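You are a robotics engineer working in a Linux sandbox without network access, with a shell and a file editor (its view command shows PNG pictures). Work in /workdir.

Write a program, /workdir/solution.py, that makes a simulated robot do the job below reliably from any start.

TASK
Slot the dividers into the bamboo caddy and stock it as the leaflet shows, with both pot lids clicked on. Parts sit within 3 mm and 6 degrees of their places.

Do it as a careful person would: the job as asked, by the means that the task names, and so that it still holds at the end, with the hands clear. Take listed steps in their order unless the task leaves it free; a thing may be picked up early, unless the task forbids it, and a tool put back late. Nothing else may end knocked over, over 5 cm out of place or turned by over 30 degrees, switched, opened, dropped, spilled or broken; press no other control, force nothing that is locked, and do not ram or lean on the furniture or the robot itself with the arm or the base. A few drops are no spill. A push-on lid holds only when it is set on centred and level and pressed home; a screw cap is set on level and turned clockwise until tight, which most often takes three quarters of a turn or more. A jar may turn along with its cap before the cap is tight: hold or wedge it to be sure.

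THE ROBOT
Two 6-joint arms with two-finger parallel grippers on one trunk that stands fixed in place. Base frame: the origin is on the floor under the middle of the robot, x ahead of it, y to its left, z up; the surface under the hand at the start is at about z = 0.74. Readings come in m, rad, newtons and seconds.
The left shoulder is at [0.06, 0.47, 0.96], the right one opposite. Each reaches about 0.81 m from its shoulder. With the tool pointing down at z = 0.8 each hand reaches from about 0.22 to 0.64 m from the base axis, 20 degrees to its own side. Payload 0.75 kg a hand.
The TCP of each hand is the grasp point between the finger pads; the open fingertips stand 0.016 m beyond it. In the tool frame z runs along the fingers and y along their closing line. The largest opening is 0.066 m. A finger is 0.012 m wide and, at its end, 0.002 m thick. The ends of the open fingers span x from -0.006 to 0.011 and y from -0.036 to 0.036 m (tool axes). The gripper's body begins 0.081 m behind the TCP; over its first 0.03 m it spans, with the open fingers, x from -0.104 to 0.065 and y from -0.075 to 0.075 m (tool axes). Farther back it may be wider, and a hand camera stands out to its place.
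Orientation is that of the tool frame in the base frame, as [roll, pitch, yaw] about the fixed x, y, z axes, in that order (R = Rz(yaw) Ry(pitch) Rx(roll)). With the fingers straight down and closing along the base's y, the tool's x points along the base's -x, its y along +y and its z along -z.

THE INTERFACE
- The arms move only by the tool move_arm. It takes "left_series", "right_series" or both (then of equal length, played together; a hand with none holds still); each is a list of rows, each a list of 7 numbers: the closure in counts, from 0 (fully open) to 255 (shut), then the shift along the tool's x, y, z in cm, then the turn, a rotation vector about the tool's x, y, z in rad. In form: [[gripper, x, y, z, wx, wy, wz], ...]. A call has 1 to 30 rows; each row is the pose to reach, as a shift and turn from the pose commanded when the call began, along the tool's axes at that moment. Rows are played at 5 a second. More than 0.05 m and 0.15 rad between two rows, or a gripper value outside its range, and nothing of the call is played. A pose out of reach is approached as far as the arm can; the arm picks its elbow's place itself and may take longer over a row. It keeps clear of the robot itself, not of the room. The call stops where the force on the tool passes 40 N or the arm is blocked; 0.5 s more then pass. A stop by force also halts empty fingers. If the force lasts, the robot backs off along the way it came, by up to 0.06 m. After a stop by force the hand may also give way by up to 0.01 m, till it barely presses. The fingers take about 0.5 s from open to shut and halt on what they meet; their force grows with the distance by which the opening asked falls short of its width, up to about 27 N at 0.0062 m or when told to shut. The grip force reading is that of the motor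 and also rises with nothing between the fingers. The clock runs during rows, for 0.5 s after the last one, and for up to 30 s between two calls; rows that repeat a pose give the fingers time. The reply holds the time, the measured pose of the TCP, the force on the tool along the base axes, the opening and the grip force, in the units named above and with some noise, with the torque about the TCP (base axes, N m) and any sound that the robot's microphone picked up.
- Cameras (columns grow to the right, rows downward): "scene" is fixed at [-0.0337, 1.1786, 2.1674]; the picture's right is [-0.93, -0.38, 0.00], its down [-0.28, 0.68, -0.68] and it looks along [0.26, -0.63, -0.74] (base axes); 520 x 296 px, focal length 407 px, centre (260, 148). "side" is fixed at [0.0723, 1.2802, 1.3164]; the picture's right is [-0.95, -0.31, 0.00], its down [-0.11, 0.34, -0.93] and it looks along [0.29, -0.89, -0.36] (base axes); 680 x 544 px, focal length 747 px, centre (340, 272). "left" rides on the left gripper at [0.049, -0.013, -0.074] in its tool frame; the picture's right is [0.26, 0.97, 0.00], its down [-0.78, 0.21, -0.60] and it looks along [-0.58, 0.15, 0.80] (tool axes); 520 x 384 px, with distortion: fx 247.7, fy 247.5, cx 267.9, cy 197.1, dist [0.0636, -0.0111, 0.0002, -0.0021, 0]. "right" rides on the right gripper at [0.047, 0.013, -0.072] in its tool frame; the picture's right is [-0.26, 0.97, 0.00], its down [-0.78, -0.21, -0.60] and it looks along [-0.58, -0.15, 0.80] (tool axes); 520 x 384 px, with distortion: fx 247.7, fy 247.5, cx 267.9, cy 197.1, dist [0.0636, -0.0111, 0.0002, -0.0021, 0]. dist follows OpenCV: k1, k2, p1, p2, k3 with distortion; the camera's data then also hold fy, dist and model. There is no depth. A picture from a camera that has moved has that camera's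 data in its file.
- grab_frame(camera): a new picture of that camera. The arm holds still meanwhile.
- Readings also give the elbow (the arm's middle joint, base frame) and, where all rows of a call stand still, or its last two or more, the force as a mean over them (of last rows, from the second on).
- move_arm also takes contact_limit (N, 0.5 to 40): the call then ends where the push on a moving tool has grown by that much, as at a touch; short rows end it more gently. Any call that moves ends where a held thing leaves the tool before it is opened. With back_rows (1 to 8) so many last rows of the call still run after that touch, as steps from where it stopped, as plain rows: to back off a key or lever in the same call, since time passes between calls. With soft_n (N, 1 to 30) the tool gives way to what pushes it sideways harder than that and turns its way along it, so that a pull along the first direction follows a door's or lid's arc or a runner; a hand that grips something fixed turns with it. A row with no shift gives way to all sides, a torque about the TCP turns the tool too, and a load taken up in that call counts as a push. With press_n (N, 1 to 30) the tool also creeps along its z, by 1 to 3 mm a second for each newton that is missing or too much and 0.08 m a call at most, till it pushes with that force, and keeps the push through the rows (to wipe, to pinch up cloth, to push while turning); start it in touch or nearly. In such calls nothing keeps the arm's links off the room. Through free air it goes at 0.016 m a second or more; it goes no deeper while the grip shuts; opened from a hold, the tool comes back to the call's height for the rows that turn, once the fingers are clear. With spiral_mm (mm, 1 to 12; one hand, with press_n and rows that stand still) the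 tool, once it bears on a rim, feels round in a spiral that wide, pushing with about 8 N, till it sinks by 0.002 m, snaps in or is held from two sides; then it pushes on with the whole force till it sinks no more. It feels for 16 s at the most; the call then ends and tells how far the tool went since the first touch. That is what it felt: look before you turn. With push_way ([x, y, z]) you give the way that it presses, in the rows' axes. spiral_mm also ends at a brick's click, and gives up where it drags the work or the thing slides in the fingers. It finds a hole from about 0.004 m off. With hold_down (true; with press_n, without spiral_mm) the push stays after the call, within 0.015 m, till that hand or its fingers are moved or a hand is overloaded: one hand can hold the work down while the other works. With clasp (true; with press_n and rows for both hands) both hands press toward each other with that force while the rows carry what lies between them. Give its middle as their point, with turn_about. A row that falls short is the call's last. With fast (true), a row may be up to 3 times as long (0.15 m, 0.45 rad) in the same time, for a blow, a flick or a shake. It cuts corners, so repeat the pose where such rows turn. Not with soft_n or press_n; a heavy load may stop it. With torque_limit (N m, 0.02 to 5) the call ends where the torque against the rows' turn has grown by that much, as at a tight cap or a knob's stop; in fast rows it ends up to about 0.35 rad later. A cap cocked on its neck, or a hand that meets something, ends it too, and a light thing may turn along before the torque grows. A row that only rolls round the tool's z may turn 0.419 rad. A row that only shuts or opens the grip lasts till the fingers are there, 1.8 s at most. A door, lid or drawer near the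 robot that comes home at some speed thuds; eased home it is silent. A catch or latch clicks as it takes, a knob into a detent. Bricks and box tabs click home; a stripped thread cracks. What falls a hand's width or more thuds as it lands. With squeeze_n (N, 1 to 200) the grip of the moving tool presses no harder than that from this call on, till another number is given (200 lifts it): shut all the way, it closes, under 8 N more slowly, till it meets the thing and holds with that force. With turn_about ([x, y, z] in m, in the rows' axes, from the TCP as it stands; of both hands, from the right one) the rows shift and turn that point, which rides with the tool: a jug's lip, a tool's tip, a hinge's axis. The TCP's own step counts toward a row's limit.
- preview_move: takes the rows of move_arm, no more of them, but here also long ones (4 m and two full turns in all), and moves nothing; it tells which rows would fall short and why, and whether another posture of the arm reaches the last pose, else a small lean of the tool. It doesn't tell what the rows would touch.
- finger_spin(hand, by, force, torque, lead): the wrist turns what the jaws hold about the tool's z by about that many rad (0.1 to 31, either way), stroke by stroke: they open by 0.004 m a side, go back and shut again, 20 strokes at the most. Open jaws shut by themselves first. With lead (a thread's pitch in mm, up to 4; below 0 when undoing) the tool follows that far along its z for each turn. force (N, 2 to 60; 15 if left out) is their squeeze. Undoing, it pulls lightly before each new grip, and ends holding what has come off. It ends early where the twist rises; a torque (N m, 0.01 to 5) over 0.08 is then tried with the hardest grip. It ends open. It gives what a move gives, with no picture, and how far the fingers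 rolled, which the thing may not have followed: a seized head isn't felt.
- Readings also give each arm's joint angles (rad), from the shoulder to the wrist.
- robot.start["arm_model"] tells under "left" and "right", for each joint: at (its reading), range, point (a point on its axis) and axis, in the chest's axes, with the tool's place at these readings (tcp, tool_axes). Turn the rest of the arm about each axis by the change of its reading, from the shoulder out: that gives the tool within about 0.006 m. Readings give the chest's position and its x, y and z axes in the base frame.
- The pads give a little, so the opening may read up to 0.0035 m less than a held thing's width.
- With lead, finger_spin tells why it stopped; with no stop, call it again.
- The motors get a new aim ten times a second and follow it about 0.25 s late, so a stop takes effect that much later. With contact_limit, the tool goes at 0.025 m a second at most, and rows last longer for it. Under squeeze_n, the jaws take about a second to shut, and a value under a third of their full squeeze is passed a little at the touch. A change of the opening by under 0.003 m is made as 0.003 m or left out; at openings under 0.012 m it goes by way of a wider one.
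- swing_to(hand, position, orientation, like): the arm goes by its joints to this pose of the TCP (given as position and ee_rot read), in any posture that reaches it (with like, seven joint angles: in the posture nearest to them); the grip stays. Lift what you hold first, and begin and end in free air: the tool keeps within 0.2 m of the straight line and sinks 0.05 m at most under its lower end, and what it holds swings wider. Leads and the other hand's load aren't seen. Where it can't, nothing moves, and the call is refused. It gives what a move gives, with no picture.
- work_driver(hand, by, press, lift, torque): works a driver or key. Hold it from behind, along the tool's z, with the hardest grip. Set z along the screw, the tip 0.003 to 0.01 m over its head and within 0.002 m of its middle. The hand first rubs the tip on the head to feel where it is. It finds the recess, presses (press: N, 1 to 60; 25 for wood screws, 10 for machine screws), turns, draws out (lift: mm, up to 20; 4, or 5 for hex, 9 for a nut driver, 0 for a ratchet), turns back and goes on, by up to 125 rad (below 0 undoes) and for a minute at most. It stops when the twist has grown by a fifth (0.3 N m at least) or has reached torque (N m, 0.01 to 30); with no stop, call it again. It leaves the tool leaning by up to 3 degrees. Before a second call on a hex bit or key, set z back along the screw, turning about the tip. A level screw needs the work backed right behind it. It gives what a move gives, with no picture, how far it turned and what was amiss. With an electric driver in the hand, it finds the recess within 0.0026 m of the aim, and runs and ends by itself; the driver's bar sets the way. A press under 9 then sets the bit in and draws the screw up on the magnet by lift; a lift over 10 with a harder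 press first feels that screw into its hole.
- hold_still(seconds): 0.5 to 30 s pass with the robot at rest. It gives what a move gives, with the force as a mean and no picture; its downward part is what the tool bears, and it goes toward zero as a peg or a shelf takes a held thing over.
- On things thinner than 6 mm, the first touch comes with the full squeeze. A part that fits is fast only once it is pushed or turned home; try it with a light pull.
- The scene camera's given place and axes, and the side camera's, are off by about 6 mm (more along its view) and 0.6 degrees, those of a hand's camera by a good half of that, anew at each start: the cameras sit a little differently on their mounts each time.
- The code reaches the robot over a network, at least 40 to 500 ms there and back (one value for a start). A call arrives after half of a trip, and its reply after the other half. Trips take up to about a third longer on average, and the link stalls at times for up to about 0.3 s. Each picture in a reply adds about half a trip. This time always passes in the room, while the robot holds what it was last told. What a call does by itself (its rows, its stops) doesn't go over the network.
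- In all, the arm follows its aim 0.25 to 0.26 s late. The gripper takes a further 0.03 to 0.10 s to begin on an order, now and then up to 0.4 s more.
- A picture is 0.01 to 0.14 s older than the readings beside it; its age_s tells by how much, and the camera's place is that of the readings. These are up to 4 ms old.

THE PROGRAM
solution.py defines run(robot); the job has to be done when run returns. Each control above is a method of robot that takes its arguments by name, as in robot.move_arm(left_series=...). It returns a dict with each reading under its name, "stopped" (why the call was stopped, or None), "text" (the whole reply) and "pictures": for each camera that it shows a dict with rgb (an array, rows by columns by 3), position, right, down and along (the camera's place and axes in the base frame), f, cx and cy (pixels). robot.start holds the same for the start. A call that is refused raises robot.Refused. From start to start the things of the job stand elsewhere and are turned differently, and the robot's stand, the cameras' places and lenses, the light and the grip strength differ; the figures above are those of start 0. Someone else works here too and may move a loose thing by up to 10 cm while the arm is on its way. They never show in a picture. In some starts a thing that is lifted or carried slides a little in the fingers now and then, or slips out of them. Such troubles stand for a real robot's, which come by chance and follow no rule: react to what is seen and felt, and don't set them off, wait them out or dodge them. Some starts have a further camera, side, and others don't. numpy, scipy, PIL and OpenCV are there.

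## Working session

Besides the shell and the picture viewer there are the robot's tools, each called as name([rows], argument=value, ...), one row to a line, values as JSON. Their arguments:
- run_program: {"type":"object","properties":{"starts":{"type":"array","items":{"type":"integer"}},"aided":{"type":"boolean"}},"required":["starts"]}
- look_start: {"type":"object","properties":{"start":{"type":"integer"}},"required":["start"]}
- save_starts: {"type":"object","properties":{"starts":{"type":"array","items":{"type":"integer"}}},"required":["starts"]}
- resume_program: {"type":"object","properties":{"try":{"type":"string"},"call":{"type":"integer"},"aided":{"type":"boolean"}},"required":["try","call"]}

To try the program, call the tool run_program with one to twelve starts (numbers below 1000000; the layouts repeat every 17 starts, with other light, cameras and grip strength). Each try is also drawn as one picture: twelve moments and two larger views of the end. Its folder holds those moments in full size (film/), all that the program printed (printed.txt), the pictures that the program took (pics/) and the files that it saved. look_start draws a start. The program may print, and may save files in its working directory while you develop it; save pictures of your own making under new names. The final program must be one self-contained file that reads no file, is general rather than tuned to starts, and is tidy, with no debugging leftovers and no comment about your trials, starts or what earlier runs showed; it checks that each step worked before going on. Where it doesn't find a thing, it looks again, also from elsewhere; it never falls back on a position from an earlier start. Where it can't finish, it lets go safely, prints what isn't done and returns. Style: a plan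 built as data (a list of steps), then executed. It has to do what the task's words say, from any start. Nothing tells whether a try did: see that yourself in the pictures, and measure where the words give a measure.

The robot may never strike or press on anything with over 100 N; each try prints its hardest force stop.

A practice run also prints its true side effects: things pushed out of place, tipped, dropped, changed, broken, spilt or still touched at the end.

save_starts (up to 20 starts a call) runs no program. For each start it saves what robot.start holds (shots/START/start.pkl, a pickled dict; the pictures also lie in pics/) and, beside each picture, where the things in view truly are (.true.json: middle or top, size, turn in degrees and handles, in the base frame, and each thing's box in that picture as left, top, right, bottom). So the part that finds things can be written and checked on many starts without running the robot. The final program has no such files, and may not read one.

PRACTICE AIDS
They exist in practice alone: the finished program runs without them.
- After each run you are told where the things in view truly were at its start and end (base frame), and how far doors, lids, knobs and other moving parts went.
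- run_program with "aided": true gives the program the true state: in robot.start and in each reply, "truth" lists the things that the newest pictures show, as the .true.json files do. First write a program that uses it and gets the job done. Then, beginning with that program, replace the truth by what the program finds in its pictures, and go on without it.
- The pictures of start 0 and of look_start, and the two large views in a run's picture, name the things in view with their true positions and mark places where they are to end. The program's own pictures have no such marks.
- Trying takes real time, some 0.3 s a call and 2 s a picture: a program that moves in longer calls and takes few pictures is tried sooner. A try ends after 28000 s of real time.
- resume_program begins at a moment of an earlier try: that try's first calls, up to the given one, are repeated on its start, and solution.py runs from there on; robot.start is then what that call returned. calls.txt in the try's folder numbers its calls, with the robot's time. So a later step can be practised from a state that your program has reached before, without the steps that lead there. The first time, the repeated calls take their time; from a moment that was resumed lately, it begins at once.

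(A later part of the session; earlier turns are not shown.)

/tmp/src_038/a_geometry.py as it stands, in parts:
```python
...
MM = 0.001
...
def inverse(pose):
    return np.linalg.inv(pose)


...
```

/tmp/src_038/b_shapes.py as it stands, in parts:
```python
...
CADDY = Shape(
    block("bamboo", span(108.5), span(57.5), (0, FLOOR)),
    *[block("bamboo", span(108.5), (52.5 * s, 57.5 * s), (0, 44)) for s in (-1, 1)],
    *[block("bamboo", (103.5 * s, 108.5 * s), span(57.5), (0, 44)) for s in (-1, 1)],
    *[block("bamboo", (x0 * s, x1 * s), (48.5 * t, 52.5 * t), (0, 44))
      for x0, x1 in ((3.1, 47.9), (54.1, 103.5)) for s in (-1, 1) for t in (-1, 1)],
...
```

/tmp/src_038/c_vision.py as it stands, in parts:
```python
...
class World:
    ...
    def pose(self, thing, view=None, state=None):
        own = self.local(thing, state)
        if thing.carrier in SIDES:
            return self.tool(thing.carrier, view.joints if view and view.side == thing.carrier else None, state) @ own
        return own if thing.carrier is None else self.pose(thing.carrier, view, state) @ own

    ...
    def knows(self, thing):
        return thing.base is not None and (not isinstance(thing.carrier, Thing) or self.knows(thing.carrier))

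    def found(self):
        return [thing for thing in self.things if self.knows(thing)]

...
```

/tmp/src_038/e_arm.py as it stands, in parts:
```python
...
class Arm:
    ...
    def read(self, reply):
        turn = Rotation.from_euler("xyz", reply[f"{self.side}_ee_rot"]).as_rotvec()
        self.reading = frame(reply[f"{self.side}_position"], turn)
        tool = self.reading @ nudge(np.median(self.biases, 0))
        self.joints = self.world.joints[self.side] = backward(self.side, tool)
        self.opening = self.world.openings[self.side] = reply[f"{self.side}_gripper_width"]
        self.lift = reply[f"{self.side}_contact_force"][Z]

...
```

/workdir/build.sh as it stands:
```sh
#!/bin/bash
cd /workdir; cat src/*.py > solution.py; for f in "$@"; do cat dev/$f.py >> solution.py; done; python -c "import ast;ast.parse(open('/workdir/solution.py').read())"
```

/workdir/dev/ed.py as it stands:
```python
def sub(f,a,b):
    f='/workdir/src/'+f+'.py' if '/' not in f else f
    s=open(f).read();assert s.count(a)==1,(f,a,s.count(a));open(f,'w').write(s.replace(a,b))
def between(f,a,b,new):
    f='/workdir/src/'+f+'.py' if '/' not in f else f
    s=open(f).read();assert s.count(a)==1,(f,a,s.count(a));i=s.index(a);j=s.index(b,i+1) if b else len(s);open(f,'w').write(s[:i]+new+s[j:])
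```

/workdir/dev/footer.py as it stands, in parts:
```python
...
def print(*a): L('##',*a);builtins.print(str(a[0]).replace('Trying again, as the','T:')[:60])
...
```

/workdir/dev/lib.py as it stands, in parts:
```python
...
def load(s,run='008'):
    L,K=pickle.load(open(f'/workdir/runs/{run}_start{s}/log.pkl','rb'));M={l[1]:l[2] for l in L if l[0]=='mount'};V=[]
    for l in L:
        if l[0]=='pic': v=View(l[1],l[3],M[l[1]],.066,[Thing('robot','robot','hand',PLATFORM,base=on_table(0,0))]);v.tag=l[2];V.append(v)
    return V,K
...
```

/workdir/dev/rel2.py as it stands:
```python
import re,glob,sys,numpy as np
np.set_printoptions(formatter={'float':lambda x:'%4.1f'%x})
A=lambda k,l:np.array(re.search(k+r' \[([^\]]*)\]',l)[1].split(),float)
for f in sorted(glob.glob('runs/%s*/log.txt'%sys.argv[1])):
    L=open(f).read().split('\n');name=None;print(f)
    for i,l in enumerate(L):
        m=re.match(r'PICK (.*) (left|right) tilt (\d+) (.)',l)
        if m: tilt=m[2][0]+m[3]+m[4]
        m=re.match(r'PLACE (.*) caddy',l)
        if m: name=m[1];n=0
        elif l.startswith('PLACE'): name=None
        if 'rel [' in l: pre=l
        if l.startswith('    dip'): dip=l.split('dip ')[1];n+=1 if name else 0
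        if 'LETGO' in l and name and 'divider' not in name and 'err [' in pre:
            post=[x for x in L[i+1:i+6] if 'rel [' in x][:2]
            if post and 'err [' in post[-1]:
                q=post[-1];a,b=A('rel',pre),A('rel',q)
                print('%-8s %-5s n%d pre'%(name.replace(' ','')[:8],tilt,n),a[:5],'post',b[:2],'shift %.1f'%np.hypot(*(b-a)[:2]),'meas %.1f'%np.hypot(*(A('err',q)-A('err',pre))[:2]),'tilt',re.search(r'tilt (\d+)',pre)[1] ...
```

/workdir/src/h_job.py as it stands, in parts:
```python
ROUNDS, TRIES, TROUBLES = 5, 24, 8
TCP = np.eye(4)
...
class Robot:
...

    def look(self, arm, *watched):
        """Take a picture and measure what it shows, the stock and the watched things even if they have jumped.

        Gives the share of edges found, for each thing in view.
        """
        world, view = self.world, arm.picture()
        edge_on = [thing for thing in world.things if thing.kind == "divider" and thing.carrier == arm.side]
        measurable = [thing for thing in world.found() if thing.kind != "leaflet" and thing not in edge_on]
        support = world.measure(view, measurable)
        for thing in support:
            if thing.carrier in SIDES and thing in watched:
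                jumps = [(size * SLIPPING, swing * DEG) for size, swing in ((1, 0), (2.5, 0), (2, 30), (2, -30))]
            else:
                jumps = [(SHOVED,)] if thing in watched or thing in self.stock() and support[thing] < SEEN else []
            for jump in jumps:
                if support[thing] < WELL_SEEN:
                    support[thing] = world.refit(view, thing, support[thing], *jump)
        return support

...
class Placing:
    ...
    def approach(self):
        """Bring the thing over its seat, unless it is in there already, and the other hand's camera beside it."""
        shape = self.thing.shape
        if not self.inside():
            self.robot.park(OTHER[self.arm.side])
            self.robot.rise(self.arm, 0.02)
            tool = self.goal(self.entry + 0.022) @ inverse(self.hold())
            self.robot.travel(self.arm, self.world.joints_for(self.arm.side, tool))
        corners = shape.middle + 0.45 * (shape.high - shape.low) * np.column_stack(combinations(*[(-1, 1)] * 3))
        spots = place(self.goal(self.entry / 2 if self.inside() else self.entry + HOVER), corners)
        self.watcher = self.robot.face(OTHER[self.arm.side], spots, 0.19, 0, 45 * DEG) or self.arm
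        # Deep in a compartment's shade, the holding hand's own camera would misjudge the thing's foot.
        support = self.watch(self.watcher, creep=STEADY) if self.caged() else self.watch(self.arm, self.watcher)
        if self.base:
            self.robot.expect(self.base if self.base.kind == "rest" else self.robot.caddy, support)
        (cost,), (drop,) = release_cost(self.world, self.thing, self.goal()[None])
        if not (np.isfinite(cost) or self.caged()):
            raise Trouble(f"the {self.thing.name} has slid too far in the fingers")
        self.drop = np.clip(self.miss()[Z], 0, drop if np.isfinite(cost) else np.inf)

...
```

```bash
cd /workdir/dev && python - <<'EOF'
from ed import *
sub('h_job','''    def look(self, arm, *watched):
''','''    def misleads(self, thing):
        """Whether the holding hand's own camera would misjudge a thing: edge on, or deep in a compartment's shade."""
        if thing.kind == "divider" or not self.world.knows(self.caddy):
            return thing.kind == "divider"
        foot = (inverse(self.world.pose(self.caddy)) @ self.world.pose(thing))[:3, 3]
        return (np.abs(foot) < CADDY.high - 12 * MM).all()

    def look(self, arm, *watched):
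''')
sub('h_job','''        edge_on = [thing for thing in world.things if thing.kind == "divider" and thing.carrier == arm.side]
        measurable = [thing for thing in world.found() if thing.kind != "leaflet" and thing not in edge_on]
''','''        measurable = [thing for thing in world.found()
                      if thing.kind != "leaflet" and not (thing.carrier == arm.side and self.misleads(thing))]
''')
sub('h_job','''        # Deep in a compartment's shade, the holding hand's own camera would misjudge the thing's foot.
''','')
sub('h_job','ROUNDS, TRIES, TROUBLES = 5, 24, 8','ROUNDS, TRIES, TROUBLES = 8, 24, 8')
EOF
cd .. && ./build.sh footer
```

```text
(no output)
```

run_program(starts=[17005,17004,17007,4025,17002,17009], aided=true)

```text
start 17005: the program ran to its end; ended at 1815 s after 971 calls; force stops 0; side effects: none; picture: runs/043_start17005/film.png
truly, at the start (base frame, m): bamboo caddy middle [0.409, 0.08, 0.762], turned -90.0 degrees; long divider middle [0.218, 0.014, 0.764], turned -82.0 degrees; short divider middle [0.249, 0.365, 0.764], turned -116.0 degrees; short divider middle [0.285, 0.348, 0.764], turned -116.0 degrees; short divider middle [0.321, 0.33, 0.764], turned -116.0 degrees; mini shampoo middle [0.314, -0.335, 0.785], turned -9.0 degrees; mini conditioner middle [0.369, -0.077, 0.785], turned -70.0 degrees; mini shower gel middle [0.518, 0.048, 0.785], turned 13.0 degrees; mini lotion middle [0.441, -0.14, 0.785], turned 171.0 degrees; swab pot middle [0.539, 0.155, 0.769], turned 53.0 degrees; cotton pad pot middle [0.29, 0.15, 0.769], turned -83.0 degrees; shower cap box middle [0.507, -0.065, 0.77], turned -179.0 degrees; bath cube box middle [0.397, -0.221, 0.77], turned 85.0 degrees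; pot lid middle [0.476, 0.31, 0.754], turned 150.0 degrees; pot lid middle [0.536, 0.233, 0.754], turned 176.0 degrees; slotted rest middle [0.218, 0.014, 0.748], turned -82.0 degrees
truly, at the end (base frame, m): bamboo caddy middle [0.408, 0.083, 0.762], turned -91.0 degrees; long divider middle [0.409, 0.083, 0.766], turned -91.0 degrees; short divider middle [0.408, 0.032, 0.766], turned 180.0 degrees; short divider middle [0.408, 0.083, 0.766], turned 179.0 degrees; short divider middle [0.409, 0.134, 0.766], turned 180.0 degrees; mini shampoo middle [0.434, 0.159, 0.793], turned 50.0 degrees; mini conditioner middle [0.434, 0.108, 0.793], turned -87.0 degrees; mini shower gel middle [0.434, 0.056, 0.793], turned 43.0 degrees; mini lotion middle [0.433, 0.007, 0.793], turned 170.0 degrees; swab pot middle [0.384, 0.16, 0.777], turned 38.0 degrees; cotton pad pot middle [0.382, 0.007, 0.777], turned -111.0 degrees; shower cap box middle [0.383, 0.108, 0.778], turned 180.0 degrees; bath cube box middle [0.382, 0.057, 0.778], turned 89.0 degrees; pot lid middle [0.382, 0.007, 0.813], turned 134.0 degrees; pot lid middle [0.384, 0.16, 0.813], turned 176.0 degrees; slotted rest middle [0.282, 0.35, 0.748], turned -117.0 degrees
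T: swab pot isn't where it was.
False 1.7/1.3 1.9/1.7 1.2/1.4 0.8/0.9 1.5/0.8 2.0/2.0 0.7/0.6 0.2/0.5
False 1.8/1.3 0.2/0.3 1.1/1.4 0.9/0.9 1.4/0.8 1.5/0.8 0.7/0.6 0.2/0.5
True 0.7/0.5 0.2/0.3 1.1/1.4 0.8/0.9 1.4/0.8 1.5/0.8 0.7/0.6 0.2/0.5
The caddy is stocked and both lids are clicked on.
gap 18 elbow 35 calls 971 clock 1815.3 cpu 165 wall 1440

start 17004: the program ran to its end; ended at 2185 s after 994 calls; force stops 0; side effects: none; picture: runs/043_start17004/film.png
truly, at the start (base frame, m): bamboo caddy middle [0.518, 0.005, 0.762], turned 109.0 degrees; long divider middle [0.367, -0.01, 0.764], turned -75.0 degrees; short divider middle [0.359, 0.216, 0.764], turned -72.0 degrees; short divider middle [0.397, 0.228, 0.764], turned -72.0 degrees; short divider middle [0.435, 0.241, 0.764], turned -72.0 degrees; mini shampoo middle [0.677, 0.065, 0.785], turned -175.0 degrees; mini conditioner middle [0.506, -0.291, 0.785], turned -53.0 degrees; mini shower gel middle [0.654, -0.094, 0.785], turned 13.0 degrees; mini lotion middle [0.64, -0.373, 0.785], turned 110.0 degrees; swab pot middle [0.632, 0.188, 0.769], turned 96.0 degrees; cotton pad pot middle [0.549, 0.234, 0.769], turned -116.0 degrees; shower cap box middle [0.378, -0.435, 0.77], turned 72.0 degrees; bath cube box middle [0.428, -0.191, 0.77], turned -12.0 degrees; pot lid middle [0.72, 0.281, 0.754], turned -166.0 degrees; pot lid middle [0.574, 0.302, 0.754], turned 79.0 degrees; slotted rest middle [0.397, 0.228, 0.748], turned -72.0 degrees
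truly, at the end (base frame, m): bamboo caddy middle [0.523, 0.001, 0.762], turned 109.0 degrees; long divider middle [0.523, 0.001, 0.766], turned -71.0 degrees; short divider middle [0.506, 0.049, 0.766], turned -161.0 degrees; short divider middle [0.523, 0.001, 0.766], turned -161.0 degrees; short divider middle [0.54, -0.047, 0.766], turned -161.0 degrees; mini shampoo middle [0.523, -0.08, 0.793], turned 173.0 degrees; mini conditioner middle [0.506, -0.03, 0.793], turned -20.0 degrees; mini shower gel middle [0.49, 0.017, 0.793], turned 2.0 degrees; mini lotion middle [0.474, 0.066, 0.793], turned 175.0 degrees; swab pot middle [0.571, -0.064, 0.777], turned 70.0 degrees; cotton pad pot middle [0.522, 0.082, 0.777], turned -125.0 degrees; shower cap box middle [0.556, -0.015, 0.778], turned -160.0 degrees; bath cube box middle [0.538, 0.034, 0.778], turned 19.0 degrees; pot lid middle [0.522, 0.082, 0.813], turned 153.0 degrees; pot lid middle [0.571, -0.064, 0.813], turned 10.0 degrees; slotted rest middle [0.396, 0.229, 0.748], turned -71.0 degrees
False 1.5/0.4 1.6/1.6 2.3/2.6 1.2/0.8 0.3/0.7 1.2/1.3 1.5/0.7 0.4/1.0
True 1.5/0.4 1.7/1.6 0.7/0.7 1.2/0.8 0.3/0.7 1.2/1.3 1.4/0.7 0.3/1.0
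The caddy is stocked and both lids are clicked on.
gap 16 elbow 39 calls 994 clock 2184.4 cpu 146 wall 1607

start 17007: the program ran to its end; ended at 1305 s after 731 calls; force stops 0; side effects: none; picture: runs/043_start17007/film.png
truly, at the start (base frame, m): bamboo caddy middle [0.471, -0.005, 0.762], turned 170.0 degrees; long divider middle [0.284, -0.107, 0.764], turned -95.0 degrees; short divider middle [0.309, 0.203, 0.764], turned -123.0 degrees; short divider middle [0.342, 0.181, 0.764], turned -123.0 degrees; short divider middle [0.376, 0.16, 0.764], turned -123.0 degrees; mini shampoo middle [0.489, -0.237, 0.785], turned 46.0 degrees; mini conditioner middle [0.582, -0.414, 0.785], turned -151.0 degrees; mini shower gel middle [0.407, -0.203, 0.785], turned -14.0 degrees; mini lotion middle [0.364, -0.505, 0.785], turned -160.0 degrees; swab pot middle [0.364, 0.37, 0.769], turned -128.0 degrees; cotton pad pot middle [0.55, 0.156, 0.769], turned -173.0 degrees; shower cap box middle [0.411, -0.407, 0.77], turned -21.0 degrees; bath cube box middle [0.491, -0.137, 0.77], turned 26.0 degrees; pot lid middle [0.637, 0.201, 0.754], turned 82.0 degrees; pot lid middle [0.61, 0.336, 0.754], turned -155.0 degrees; slotted rest middle [0.284, -0.107, 0.748], turned -95.0 degrees
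truly, at the end (base frame, m): bamboo caddy middle [0.471, -0.014, 0.762], turned 170.0 degrees; long divider middle [0.471, -0.014, 0.766], turned -10.0 degrees; short divider middle [0.421, -0.005, 0.766], turned -100.0 degrees; short divider middle [0.471, -0.014, 0.766], turned -100.0 degrees; short divider middle [0.521, -0.023, 0.766], turned -101.0 degrees; mini shampoo middle [0.542, -0.052, 0.793], turned 36.0 degrees; mini conditioner middle [0.491, -0.043, 0.793], turned -101.0 degrees; mini shower gel middle [0.441, -0.034, 0.793], turned 21.0 degrees; mini lotion middle [0.391, -0.026, 0.793], turned -65.0 degrees; swab pot middle [0.551, -0.003, 0.777], turned 177.0 degrees; cotton pad pot middle [0.402, 0.024, 0.777], turned 174.0 degrees; shower cap box middle [0.499, 0.006, 0.778], turned -11.0 degrees; bath cube box middle [0.45, 0.016, 0.778], turned -10.0 degrees; pot lid middle [0.551, -0.003, 0.813], turned 83.0 degrees; pot lid middle [0.402, 0.024, 0.813], turned 135.0 degrees; slotted rest middle [0.342, 0.182, 0.748], turned -122.0 degrees
True 1.1/0.3 0.7/0.9 0.4/0.9 0.4/0.3 1.4/1.7 1.1/0.6 0.4/1.0 1.1/2.0
The caddy is stocked and both lids are clicked on.
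gap 16 elbow 41 calls 731 clock 1305.1 cpu 116 wall 1072

start 4025: the program ran to its end; ended at 1965 s after 1045 calls; force stops 0; side effects: none; picture: runs/043_start4025/film.png
truly, at the start (base frame, m): bamboo caddy middle [0.466, -0.084, 0.762], turned 102.0 degrees; long divider middle [0.274, -0.147, 0.764], turned -71.0 degrees; short divider middle [0.375, 0.217, 0.764], turned -114.0 degrees; short divider middle [0.411, 0.201, 0.764], turned -114.0 degrees; short divider middle [0.448, 0.184, 0.764], turned -114.0 degrees; mini shampoo middle [0.587, -0.081, 0.785], turned 89.0 degrees; mini conditioner middle [0.597, -0.171, 0.785], turned -156.0 degrees; mini shower gel middle [0.411, -0.43, 0.785], turned -11.0 degrees; mini lotion middle [0.42, -0.357, 0.785], turned -35.0 degrees; swab pot middle [0.337, 0.367, 0.769], turned 126.0 degrees; cotton pad pot middle [0.637, 0.205, 0.769], turned 95.0 degrees; shower cap box middle [0.604, -0.394, 0.77], turned -68.0 degrees; bath cube box middle [0.579, -0.261, 0.77], turned 30.0 degrees; pot lid middle [0.27, -0.005, 0.754], turned -80.0 degrees; pot lid middle [0.601, 0.07, 0.754], turned -166.0 degrees; slotted rest middle [0.411, 0.201, 0.748], turned -114.0 degrees
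truly, at the end (base frame, m): bamboo caddy middle [0.464, -0.081, 0.762], turned 103.0 degrees; long divider middle [0.464, -0.081, 0.766], turned 103.0 degrees; short divider middle [0.452, -0.032, 0.766], turned -167.0 degrees; short divider middle [0.464, -0.081, 0.766], turned -167.0 degrees; short divider middle [0.475, -0.131, 0.766], turned -167.0 degrees; mini shampoo middle [0.455, -0.163, 0.793], turned 62.0 degrees; mini conditioner middle [0.444, -0.111, 0.793], turned -98.0 degrees; mini shower gel middle [0.432, -0.061, 0.793], turned 3.0 degrees; mini lotion middle [0.421, -0.012, 0.793], turned -37.0 degrees; swab pot middle [0.506, -0.15, 0.777], turned 95.0 degrees; cotton pad pot middle [0.471, -0.002, 0.777], turned 62.0 degrees; shower cap box middle [0.494, -0.1, 0.778], turned -77.0 degrees; bath cube box middle [0.484, -0.05, 0.778], turned 13.0 degrees; pot lid middle [0.471, -0.002, 0.813], turned -57.0 degrees; pot lid middle [0.506, -0.15, 0.813], turned 178.0 degrees; slotted rest middle [0.402, 0.206, 0.748], turned -114.0 degrees
T: right arm was stopped: stopped in row 4 (right hand): the
True 1.4/2.4 0.9/1.2 1.1/1.7 0.8/0.8 0.6/0.7 1.5/1.1 0.5/0.5 1.1/1.3
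The caddy is stocked and both lids are clicked on.
gap 19 elbow 41 calls 1045 clock 1964.5 cpu 173 wall 1510

start 17002: the program ran to its end; ended at 1823 s after 878 calls; force stops 0; side effects: none; picture: runs/043_start17002/film.png
truly, at the start (base frame, m): bamboo caddy middle [0.327, -0.036, 0.762], turned 90.0 degrees; long divider middle [0.213, -0.028, 0.764], turned -86.0 degrees; short divider middle [0.239, 0.172, 0.764], turned -106.0 degrees; short divider middle [0.278, 0.161, 0.764], turned -106.0 degrees; short divider middle [0.316, 0.15, 0.764], turned -106.0 degrees; mini shampoo middle [0.206, -0.173, 0.785], turned -157.0 degrees; mini conditioner middle [0.479, -0.235, 0.785], turned -17.0 degrees; mini shower gel middle [0.328, -0.426, 0.785], turned -161.0 degrees; mini lotion middle [0.28, -0.237, 0.785], turned -170.0 degrees; swab pot middle [0.506, 0.373, 0.769], turned 62.0 degrees; cotton pad pot middle [0.333, 0.411, 0.769], turned 93.0 degrees; shower cap box middle [0.506, -0.104, 0.77], turned 121.0 degrees; bath cube box middle [0.353, -0.205, 0.77], turned 30.0 degrees; pot lid middle [0.414, 0.21, 0.754], turned -16.0 degrees; pot lid middle [0.509, 0.092, 0.754], turned -112.0 degrees; slotted rest middle [0.278, 0.161, 0.748], turned -106.0 degrees
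truly, at the end (base frame, m): bamboo caddy middle [0.328, -0.036, 0.762], turned 91.0 degrees; long divider middle [0.327, -0.036, 0.766], turned -89.0 degrees; short divider middle [0.327, 0.016, 0.766], turned -179.0 degrees; short divider middle [0.327, -0.035, 0.766], turned -179.0 degrees; short divider middle [0.328, -0.087, 0.766], turned -179.0 degrees; mini shampoo middle [0.301, -0.112, 0.793], turned 172.0 degrees; mini conditioner middle [0.302, -0.062, 0.793], turned 12.0 degrees; mini shower gel middle [0.301, -0.009, 0.793], turned -102.0 degrees; mini lotion middle [0.3, 0.041, 0.793], turned 160.0 degrees; swab pot middle [0.352, -0.111, 0.777], turned 79.0 degrees; cotton pad pot middle [0.352, 0.04, 0.777], turned 63.0 degrees; shower cap box middle [0.353, -0.062, 0.778], turned 91.0 degrees; bath cube box middle [0.353, -0.011, 0.778], turned 1.0 degrees; pot lid middle [0.352, 0.04, 0.813], turned -16.0 degrees; pot lid middle [0.352, -0.111, 0.813], turned -122.0 degrees
T: swab pot isn't where it was.
False 1.3/2.3 0.6/0.8 0.9/1.5 0.7/2.0 2.0/2.9 1.4/0.8 1.4/2.5 1.2/1.1
False 1.4/2.3 0.6/0.8 1.9/2.1 0.7/2.0 1.0/1.0 1.4/0.8 1.4/2.5 1.3/1.1
True 1.4/2.3 0.6/0.8 1.4/2.1 0.6/2.0 1.0/1.0 1.4/0.8 1.4/2.5 1.3/1.1
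The caddy is stocked and both lids are clicked on.
gap 18 elbow 46 calls 878 clock 1822.8 cpu 175 wall 1426

start 17009: the program ran to its end; ended at 1679 s after 891 calls; force stops 0; side effects: none; picture: runs/043_start17009/film.png
truly, at the start (base frame, m): bamboo caddy middle [0.415, 0.154, 0.762], turned -95.0 degrees; long divider middle [0.229, 0.132, 0.764], turned -87.0 degrees; short divider middle [0.268, 0.362, 0.764], turned -92.0 degrees; short divider middle [0.308, 0.361, 0.764], turned -92.0 degrees; short divider middle [0.348, 0.359, 0.764], turned -92.0 degrees; mini shampoo middle [0.388, -0.123, 0.785], turned -76.0 degrees; mini conditioner middle [0.28, -0.208, 0.785], turned -95.0 degrees; mini shower gel middle [0.325, -0.298, 0.785], turned 55.0 degrees; mini lotion middle [0.545, 0.204, 0.785], turned -46.0 degrees; swab pot middle [0.493, 0.485, 0.769], turned 117.0 degrees; cotton pad pot middle [0.279, 0.564, 0.769], turned 71.0 degrees; shower cap box middle [0.28, -0.015, 0.77], turned 128.0 degrees; bath cube box middle [0.489, -0.183, 0.77], turned -149.0 degrees; pot lid middle [0.322, 0.491, 0.754], turned -44.0 degrees; pot lid middle [0.518, 0.34, 0.754], turned -175.0 degrees; slotted rest middle [0.229, 0.132, 0.748], turned -87.0 degrees
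truly, at the end (base frame, m): bamboo caddy middle [0.418, 0.149, 0.762], turned -95.0 degrees; long divider middle [0.418, 0.149, 0.766], turned -95.0 degrees; short divider middle [0.415, 0.098, 0.766], turned 175.0 degrees; short divider middle [0.418, 0.149, 0.766], turned 175.0 degrees; short divider middle [0.422, 0.199, 0.766], turned 175.0 degrees; mini shampoo middle [0.45, 0.222, 0.793], turned -5.0 degrees; mini conditioner middle [0.445, 0.171, 0.793], turned -114.0 degrees; mini shower gel middle [0.441, 0.122, 0.793], turned 50.0 degrees; mini lotion middle [0.438, 0.071, 0.793], turned -65.0 degrees; swab pot middle [0.398, 0.227, 0.777], turned 52.0 degrees; cotton pad pot middle [0.386, 0.075, 0.777], turned -27.0 degrees; shower cap box middle [0.395, 0.176, 0.778], turned 175.0 degrees; bath cube box middle [0.39, 0.125, 0.778], turned 85.0 degrees; pot lid middle [0.386, 0.075, 0.813], turned -139.0 degrees; pot lid middle [0.398, 0.227, 0.813], turned 163.0 degrees; slotted rest middle [0.309, 0.361, 0.748], turned -92.0 degrees
True 1.0/1.4 1.3/1.5 0.8/0.6 0.3/0.6 0.9/0.6 1.1/0.8 1.4/0.6 1.0/0.6
The caddy is stocked and both lids are clicked on.
gap 17 elbow 39 calls 891 clock 1679.1 cpu 145 wall 1354
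```

```bash
cd /workdir && python dev/rel.py 43 | grep -v "lean\|  z \|tilt"; python dev/rel2.py 043 | awk '{s=$0; sub(/.*post \[/,"",s); sub(/\].*/,"",s); split(s,a," "); if (a[1]*a[1]+a[2]*a[2]>3.2 || $0~/runs/) print}' | cut -c1-170
```

```text
bottle 32 pre [0.7 0.9] shift [0.8 2. ] final [0.8 1.8] >1.8 0.12
    again 8 shift [1.2 1.8] final>1.8 0.12
    first 24 shift [0.8 1.8] final>1.8 0.12
box 17 pre [0.7 1.4] shift [0.9 2.1] final [1.4 2.8] >1.8 0.18
    again 4 shift [0.9 3. ] final>1.8 0.0
    first 13 shift [0.9 1.8] final>1.8 0.23
pot 20 pre [0.7 1. ] shift [0.6 1.3] final [0.7 1.6] >1.8 0.1
    again 8 shift [0.6 1.5] final>1.8 0.12
    first 12 shift [0.7 1.1] final>1.8 0.08
runs/043_start17002/log.txt
runs/043_start17004/log.txt
showerca r37^  n3 pre [ 1.0  0.5 19.1 -0.2 -0.4] post [ 1.7  2.1] shift 1.7 meas 0.5 tilt 1 hand [-0.5 -1.6] s 90 L107 3.8 > 2.0 [-3 -3  4]
padpot   l22v  n3 pre [-0.7 -0.1  0.4  0.2  0.6] post [-2.5  0.9] shift 2.1 meas 0.8 tilt 3 hand [ 0.9 -0.9] s 90 L184 4.5 > 3.0 [0 1 5]
runs/043_start17005/log.txt
conditio l0v   n1 pre [ 0.1 -0.6  1.3  0.2  0.0] post [ 0.5 -2.6] shift 2.0 meas 1.8 tilt 1 hand [ 0.1 -0.1] s 89 L175 4.2 > 2.0 [ 3 -2  5]
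runs/043_start17007/log.txt
shampoo  r30v  n5 pre [ 3.4  2.2  0.7  0.2 -0.4] post [ 3.0  2.4] shift 0.4 meas 0.2 tilt 0 hand [ 0.6  0.4] s 89 L53 6.1 > 4.4 [-7 -6  2]
padpot   l12v  n5 pre [ 1.5 -1.8  0.5 -0.2 -0.2] post [ 0.5 -2.6] shift 1.3 meas 0.9 tilt 0 hand [ 1.7 -0.7] s 0 L123 4.5 > 3.0 [-6  8  4]
runs/043_start17009/log.txt
shampoo  l37v  n3 pre [-0.0  0.1  0.4  0.2 -0.7] post [-1.3 -1.5] shift 2.1 meas 1.0 tilt 1 hand [-0.1 -1.2] s 70 L71 4.0 > 3.0 [-4  5  6]
lotion   l12^  n2 pre [ 0.9  0.1  1.7 -0.0 -0.0] post [ 0.3 -1.8] shift 2.0 meas 1.3 tilt 2 hand [-1.0  0.7] s 93 L117 5.5 > 2.9 [-4  3  2]
bathcube r37v  n2 pre [ 0.6  0.7 18.1  0.6 -0.3] post [ 1.3  3.1] shift 2.5 meas 0.2 tilt 2 hand [-0.2 -1.4] s 92 L140 3.3 > 2.3 [4 6 4]
runs/043_start4025/log.txt
bathcube r22v  n5 pre [ 0.1  1.7  9.2  0.8 -0.0] post [-1.5  2.5] shift 1.8 meas 0.6 tilt 1 hand [-0.8 -0.1] s 87 L142 6.1 > 5.1 [-5 -6  3]
```

```bash
cd /workdir && grep -B24 "look 53 " runs/043_start17007/log.txt | cut -c1-150; echo; grep -B17 "look 123 " runs/043_start17007/log.txt | cut -c1-150; echo; grep -B17 "look 204 " runs/042_start17000/log.txt | cut -c1-150
```

```text
PLACE shampoo caddy [-76.5 25.5 8.0] call 214
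    reach z=110.6 [1.8 2.0 2.5 -0.3 0.4 0.0] F [ -2  -1 -10]
  look 47 r shampoo=74 | rel [-1.5 1.5 54.6 0.5 -0.1 -0.1] hand [0.9 1.2 0.6 -0.6] | err [-1.9 1.7 0.2] tilt 0 z [63.0 153.0]
  look 48 l shampoo=92 | rel [-1.5 1.1 55.1 0.5 -0.1 -0.1] hand [0.8 1.0 0.8 -0.6] | err [-2.0 1.6 0.6] tilt 0 z [63.0 153.0]
    reach z=51.5 [-1.2 -1.4 -2.8 -0.4 0.0 -0.2] F [ 0 -1  5]
    trim 1
    dip 5.4 went 3.8 [3 1 5]
    reach z=35.5 [0.5 -0.5 1.2 -0.5 -0.1 -0.1] F [-3 -4  3]
  look 49 l shampoo=86 | rel [0.4 -1.2 27.9 -0.9 0.1 -0.1] hand [0.6 0.5 0.6 -0.4] | err [-2.2 1.3 0.4] tilt 1 z [35.0 126.0]
    reach z=12.5 [0.4 0.0 0.9 -0.2 -0.3 -0.2] F [5 3 4]
    trim 12
    dip 5.1 went 4.2 [-16 -12   1]
  look 50 l shampoo=90 | rel [1.5 1.0 -0.2 0.0 -0.5 -0.3] hand [0.6 0.4 0.4 -0.4] | err [-2.4 0.8 0.4] tilt 0 z [8.0 98.0]
    reach z=12.5 [-2.3 -2.3 -3.9 -0.7 0.2 -0.2] F [ -3  -2 -10]
    trim 6
    dip 6.3 went 4.0 [-6 -4  2]
  look 51 l shampoo=87 | rel [2.6 2.8 1.3 0.2 -0.6 -0.2] hand [0.6 0.5 0.2 -0.4] | err [-2.0 1.4 -0.2] tilt 0 z [9.0 100.0]
    reach z=12.5 [0.4 -2.0 -1.7 -0.6 0.1 -0.4] F [  0   0 -10]
    trim 1
    dip 4.8 went 3.5 [-16 -12   0]
  look 52 l shampoo=92 | rel [1.4 1.8 0.1 0.0 -0.2 0.1] hand [0.6 0.5 0.1 -0.4] | err [-2.1 1.7 -0.3] tilt 0 z [9.0 99.0]
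    reach z=12.5 [-0.2 -0.6 0.3 -0.4 0.0 0.2] F [ 2  2 -8]
    trim 1
    dip 6.1 went 4.4 [-7 -6  2]
  look 53 l shampoo=89 | rel [3.4 2.2 0.7 0.2 -0.4 -0.4] hand [0.6 0.4 -0.0 -0.4] | err [-2.2 1.6 0.2] tilt 0 z [9.0 99.0]

    reach z=35.3 [-0.7 1.5 1.0 0.4 0.5 0.0] F [-7 10  4]
  look 119 r padpot=72 | rel [0.7 0.9 27.4 -0.1 -0.4 0.1] hand [1.7 -0.7 0.7 -1.6] | err [-2.0 0.2 0.7] tilt 1 z [35.0 94.0]
    reach z=12.3 [0.9 -1.2 0.9 -0.1 -0.2 0.1] F [-10  13   2]
    trim 0
    dip 5.8 went 3.8 [-10  16   2]
  look 120 r  | rel [-1.0 -0.8 1.1 0.0 0.3 0.1] hand [1.7 -0.7 0.7 -1.6] | err [-1.6 0.5 0.4] tilt 2 z [8.0 68.0]
    reach z=12.2 [0.5 0.4 0.2 0.4 -0.1 -0.2] F [ 14 -18  -5]
    trim 4
    dip 5.5 went 3.9 [0 0 4]
  look 121 r  | rel [1.3 -1.1 0.6 0.1 -0.2 -0.2] hand [1.7 -0.7 0.7 -1.6] | err [-1.7 0.8 0.9] tilt 1 z [8.0 67.0]
    reach z=12.2 [-0.7 -0.3 -2.1 0.2 0.3 0.1] F [ 7 -9 -8]
    trim 2
    dip 5.0 went 3.8 [-11  15   3]
  look 122 r  | rel [-0.9 1.6 0.2 0.6 0.2 0.1] hand [1.7 -0.7 0.7 -1.6] | err [-2.2 0.6 0.5] tilt 1 z [8.0 66.0]
    reach z=12.2 [-0.2 0.3 0.4 0.2 0.0 0.0] F [  9 -12  -7]
    trim 1
    dip 4.5 went 3.0 [-6  8  4]
  look 123 r  | rel [1.5 -1.8 0.5 -0.2 -0.2 0.0] hand [1.7 -0.7 0.7 -1.6] | err [-1.6 1.2 -0.2] tilt 0 z [8.0 67.0]

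PLACE shampoo caddy [-76.5 25.5 8.0] call 928
  look 200 l shampoo=86 | rel [0.5 -1.4 -0.2 -0.1 0.1 -0.0] hand [-0.1 -0.0 -0.1 0.1] | err [-2.2 2.3 -0.2] tilt 0 z [8.0 98.0]
    reach z=12.0 [-2.4 -0.7 -3.4 -0.4 0.4 0.0] F [ 6  5 -8]
    trim 6
    dip 4.6 went 4.1 [-3 -3  3]
  look 201 l shampoo=82 | rel [0.7 0.7 -0.5 -0.1 -0.2 0.1] hand [-0.1 0.0 -0.2 0.1] | err [-3.1 2.3 -0.5] tilt 0 z [8.0 98.0]
    reach z=12.0 [-0.5 -0.9 -0.8 -0.3 0.0 -0.3] F [ 7  8 -8]
    trim 3
    dip 5.7 went 2.9 [3 3 5]
  look 202 l shampoo=85 | rel [0.9 0.9 1.8 -0.1 -0.3 0.0] hand [0.0 0.0 -0.2 0.0] | err [-3.0 3.5 -0.2] tilt 0 z [10.0 100.0]
    reach z=12.0 [-1.2 0.9 -1.9 -0.0 0.2 0.1] F [11 12 -6]
    trim 2
    dip 4.2 went 1.1 [2 4 5]
  look 203 l shampoo=73 | rel [2.5 0.7 2.2 0.0 -0.7 -0.0] hand [0.2 0.1 -0.2 -0.0] | err [-2.6 2.7 -0.8] tilt 1 z [11.0 101.0]
    reach z=12.0 [-0.7 -0.5 -2.4 -0.0 0.0 -0.4] F [ 2  3 -9]
    trim 2
    dip 4.5 went 3.7 [-6 -5  2]
  look 204 l shampoo=85 | rel [1.5 2.3 -0.1 0.5 -0.1 -0.4] hand [0.2 0.1 -0.2 -0.0] | err [-2.6 3.7 -0.1] tilt 1 z [8.0 99.0]
```

```bash
cd /workdir && cat > dev/ins.py <<'EOF'
import re,glob,sys,numpy as np
np.set_printoptions(precision=2,suppress=True,linewidth=160)
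D=[];N=None
for f in sorted(glob.glob('runs/0*/log.txt')):
    if int(f[5:8])<int(sys.argv[1]): continue
    t=open(f).read()
    if 'INSPECT' not in t: continue
    rows=re.findall(r'^    ([a-z ]+) \[([^\]]*)\] true \[([^\]]*)\]',t.split('INSPECT')[-1],re.M)
    if len(rows)!=8: continue
    b=np.array([r[1].split()[:2] for r in rows],float);e=np.array([r[2].split() for r in rows],float)
    if not e.any() or np.abs(b-e).max()>8: continue
    D.append(e-b);N=[r[0] for r in rows]
D=np.array(D);print(len(D))
for i,n in enumerate(N): print('%-15s mean'%n,D[:,i].mean(0),'sd',D[:,i].std(0),'max',np.hypot(*D[:,i].T).max().round(1))
print('common sd',D.mean(1).std(0),'rest sd',(D-D.mean(1,keepdims=True)).std((0,1)),'(rounding alone gives 0.29 each)')
EOF
python dev/ins.py 20
```

```text
41
shampoo         mean [0.01 0.68] sd [0.35 0.63] max 2.0
conditioner     mean [0.04 0.64] sd [0.41 0.39] max 1.7
shower gel      mean [0.02 0.56] sd [0.45 0.41] max 1.4
lotion          mean [0.02 0.56] sd [0.42 0.49] max 1.7
shower cap box  mean [-0.05  0.48] sd [0.42 0.41] max 1.3
bath cube box   mean [-0.15  0.51] sd [0.37 0.4 ] max 1.4
swab pot        mean [0.06 0.77] sd [0.43 0.65] max 3.6
pad pot         mean [-0.25  0.55] sd [0.46 0.61] max 2.6
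common sd [0.28 0.32] rest sd [0.32 0.41] (rounding alone gives 0.29 each)
```

```bash
cd /workdir && sed -i 's/^    D.append(e-b);/    if np.hypot(*(e-b-(0,.56)).T).max()>1.3: print(f,(e-b-(0,.56)).round(1).tolist())\n    D.append(e-b);/' dev/ins.py && python dev/ins.py 20 | head -8; python - <<'EOF'
import json,glob
f=sorted(glob.glob('/workdir/shots/0/pics/*scene*.true.json')+glob.glob('/workdir/shots/0/*scene*.true.json'))[0]
K=json.load(open(f));K=K['things'] if isinstance(K,dict) else K
print([k for k in K if 'caddy' in k['name']])
EOF
```

```text
runs/020_start20/log.txt [[-0.6, 1.2], [0.3, 0.9], [-0.4, 0.2], [-0.7, -0.2], [-0.1, 0.1], [-0.5, 0.3], [0.8, 2.9], [0.5, 2.0]]
runs/020_start29/log.txt [[-0.3, -1.1], [-0.3, 0.0], [-0.3, 0.4], [-0.3, 1.1], [-0.3, -1.1], [-0.5, 0.3], [-0.9, -0.5], [-1.8, 0.9]]
runs/029_start60/log.txt [[-0.6, 1.3], [-0.6, 0.2], [0.1, 0.1], [-0.4, -0.3], [-0.1, 0.4], [0.0, 0.0], [-0.1, 1.1], [-0.8, -0.1]]
runs/029_start71/log.txt [[0.6, 1.0], [0.4, 1.1], [0.0, 0.7], [0.6, -0.1], [0.1, 0.7], [0.2, -0.1], [0.3, 1.3], [-0.3, 0.5]]
runs/043_start17004/log.txt [[-0.1, -1.9], [-0.1, -0.7], [-0.3, -0.4], [-0.4, 0.1], [-0.1, -1.0], [-0.2, 0.1], [0.7, -0.9], [0.3, 0.0]]
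41
shampoo         mean [0.01 0.68] sd [0.35 0.63] max 2.0
conditioner     mean [0.04 0.64] sd [0.41 0.39] max 1.7
[{'name': 'bamboo caddy', 'centre': [0.489, 0.038, 0.762], 'size': [0.217, 0.116, 0.044], 'yaw': 99.0, 'tilt': 0, 'foot_top_z': [0.74, 0.784], 'box': [232, 134, 267, 178]}]
```

```bash
cd /workdir && ./build.sh && python - <<'EOF'
import ast,re,collections
s=open('solution.py').read();t=ast.parse(s)
print('lines',s.count('\n'),'max len',max(map(len,s.split('\n'))))
names=collections.Counter(re.findall(r'[A-Za-z_]\w*',s))
defs=[n.name for n in ast.walk(t) if isinstance(n,(ast.FunctionDef,ast.ClassDef))]+[x.id for n in t.body if isinstance(n,ast.Assign) for x in ast.walk(n.targets[0]) if isinstance(x,ast.Name)]
print('unused',[d for d in defs if names[d]<2])
print('suspicious',re.findall(r'.*(?:truth|open\(|pickle|debug|trial|TODO|sleep).*',s))
EOF
rm -rf /tmp/src_044; cp -r src /tmp/src_044; cp solution.py /tmp/solution_044.py; sed -n 1,22p solution.py; df -h /workdir | tail -1
```

```text
lines 2335 max len 120
unused []
suspicious []
"""Fit the dividers into the guest caddy, stock it and click the pot lids on.

The hand cameras find the things by colour and measure them by their edges. One
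Kalman filter holds the things' poses together with the errors of each arm's
joints and camera mount. The job itself is the list PLAN, which run() executes.
"""
import contextlib
import copy
import functools
import itertools
from dataclasses import dataclass, field

import cv2
import numpy as np
from scipy.linalg import block_diag
from scipy.ndimage import gaussian_filter, gaussian_filter1d, map_coordinates, white_tophat
from scipy.spatial import ConvexHull
from scipy.spatial.transform import Rotation

MM = 0.001
DEG = np.pi / 180
X, Y, Z = 0, 1, 2
/dev/vda        252G   33G   49G  41% /
```

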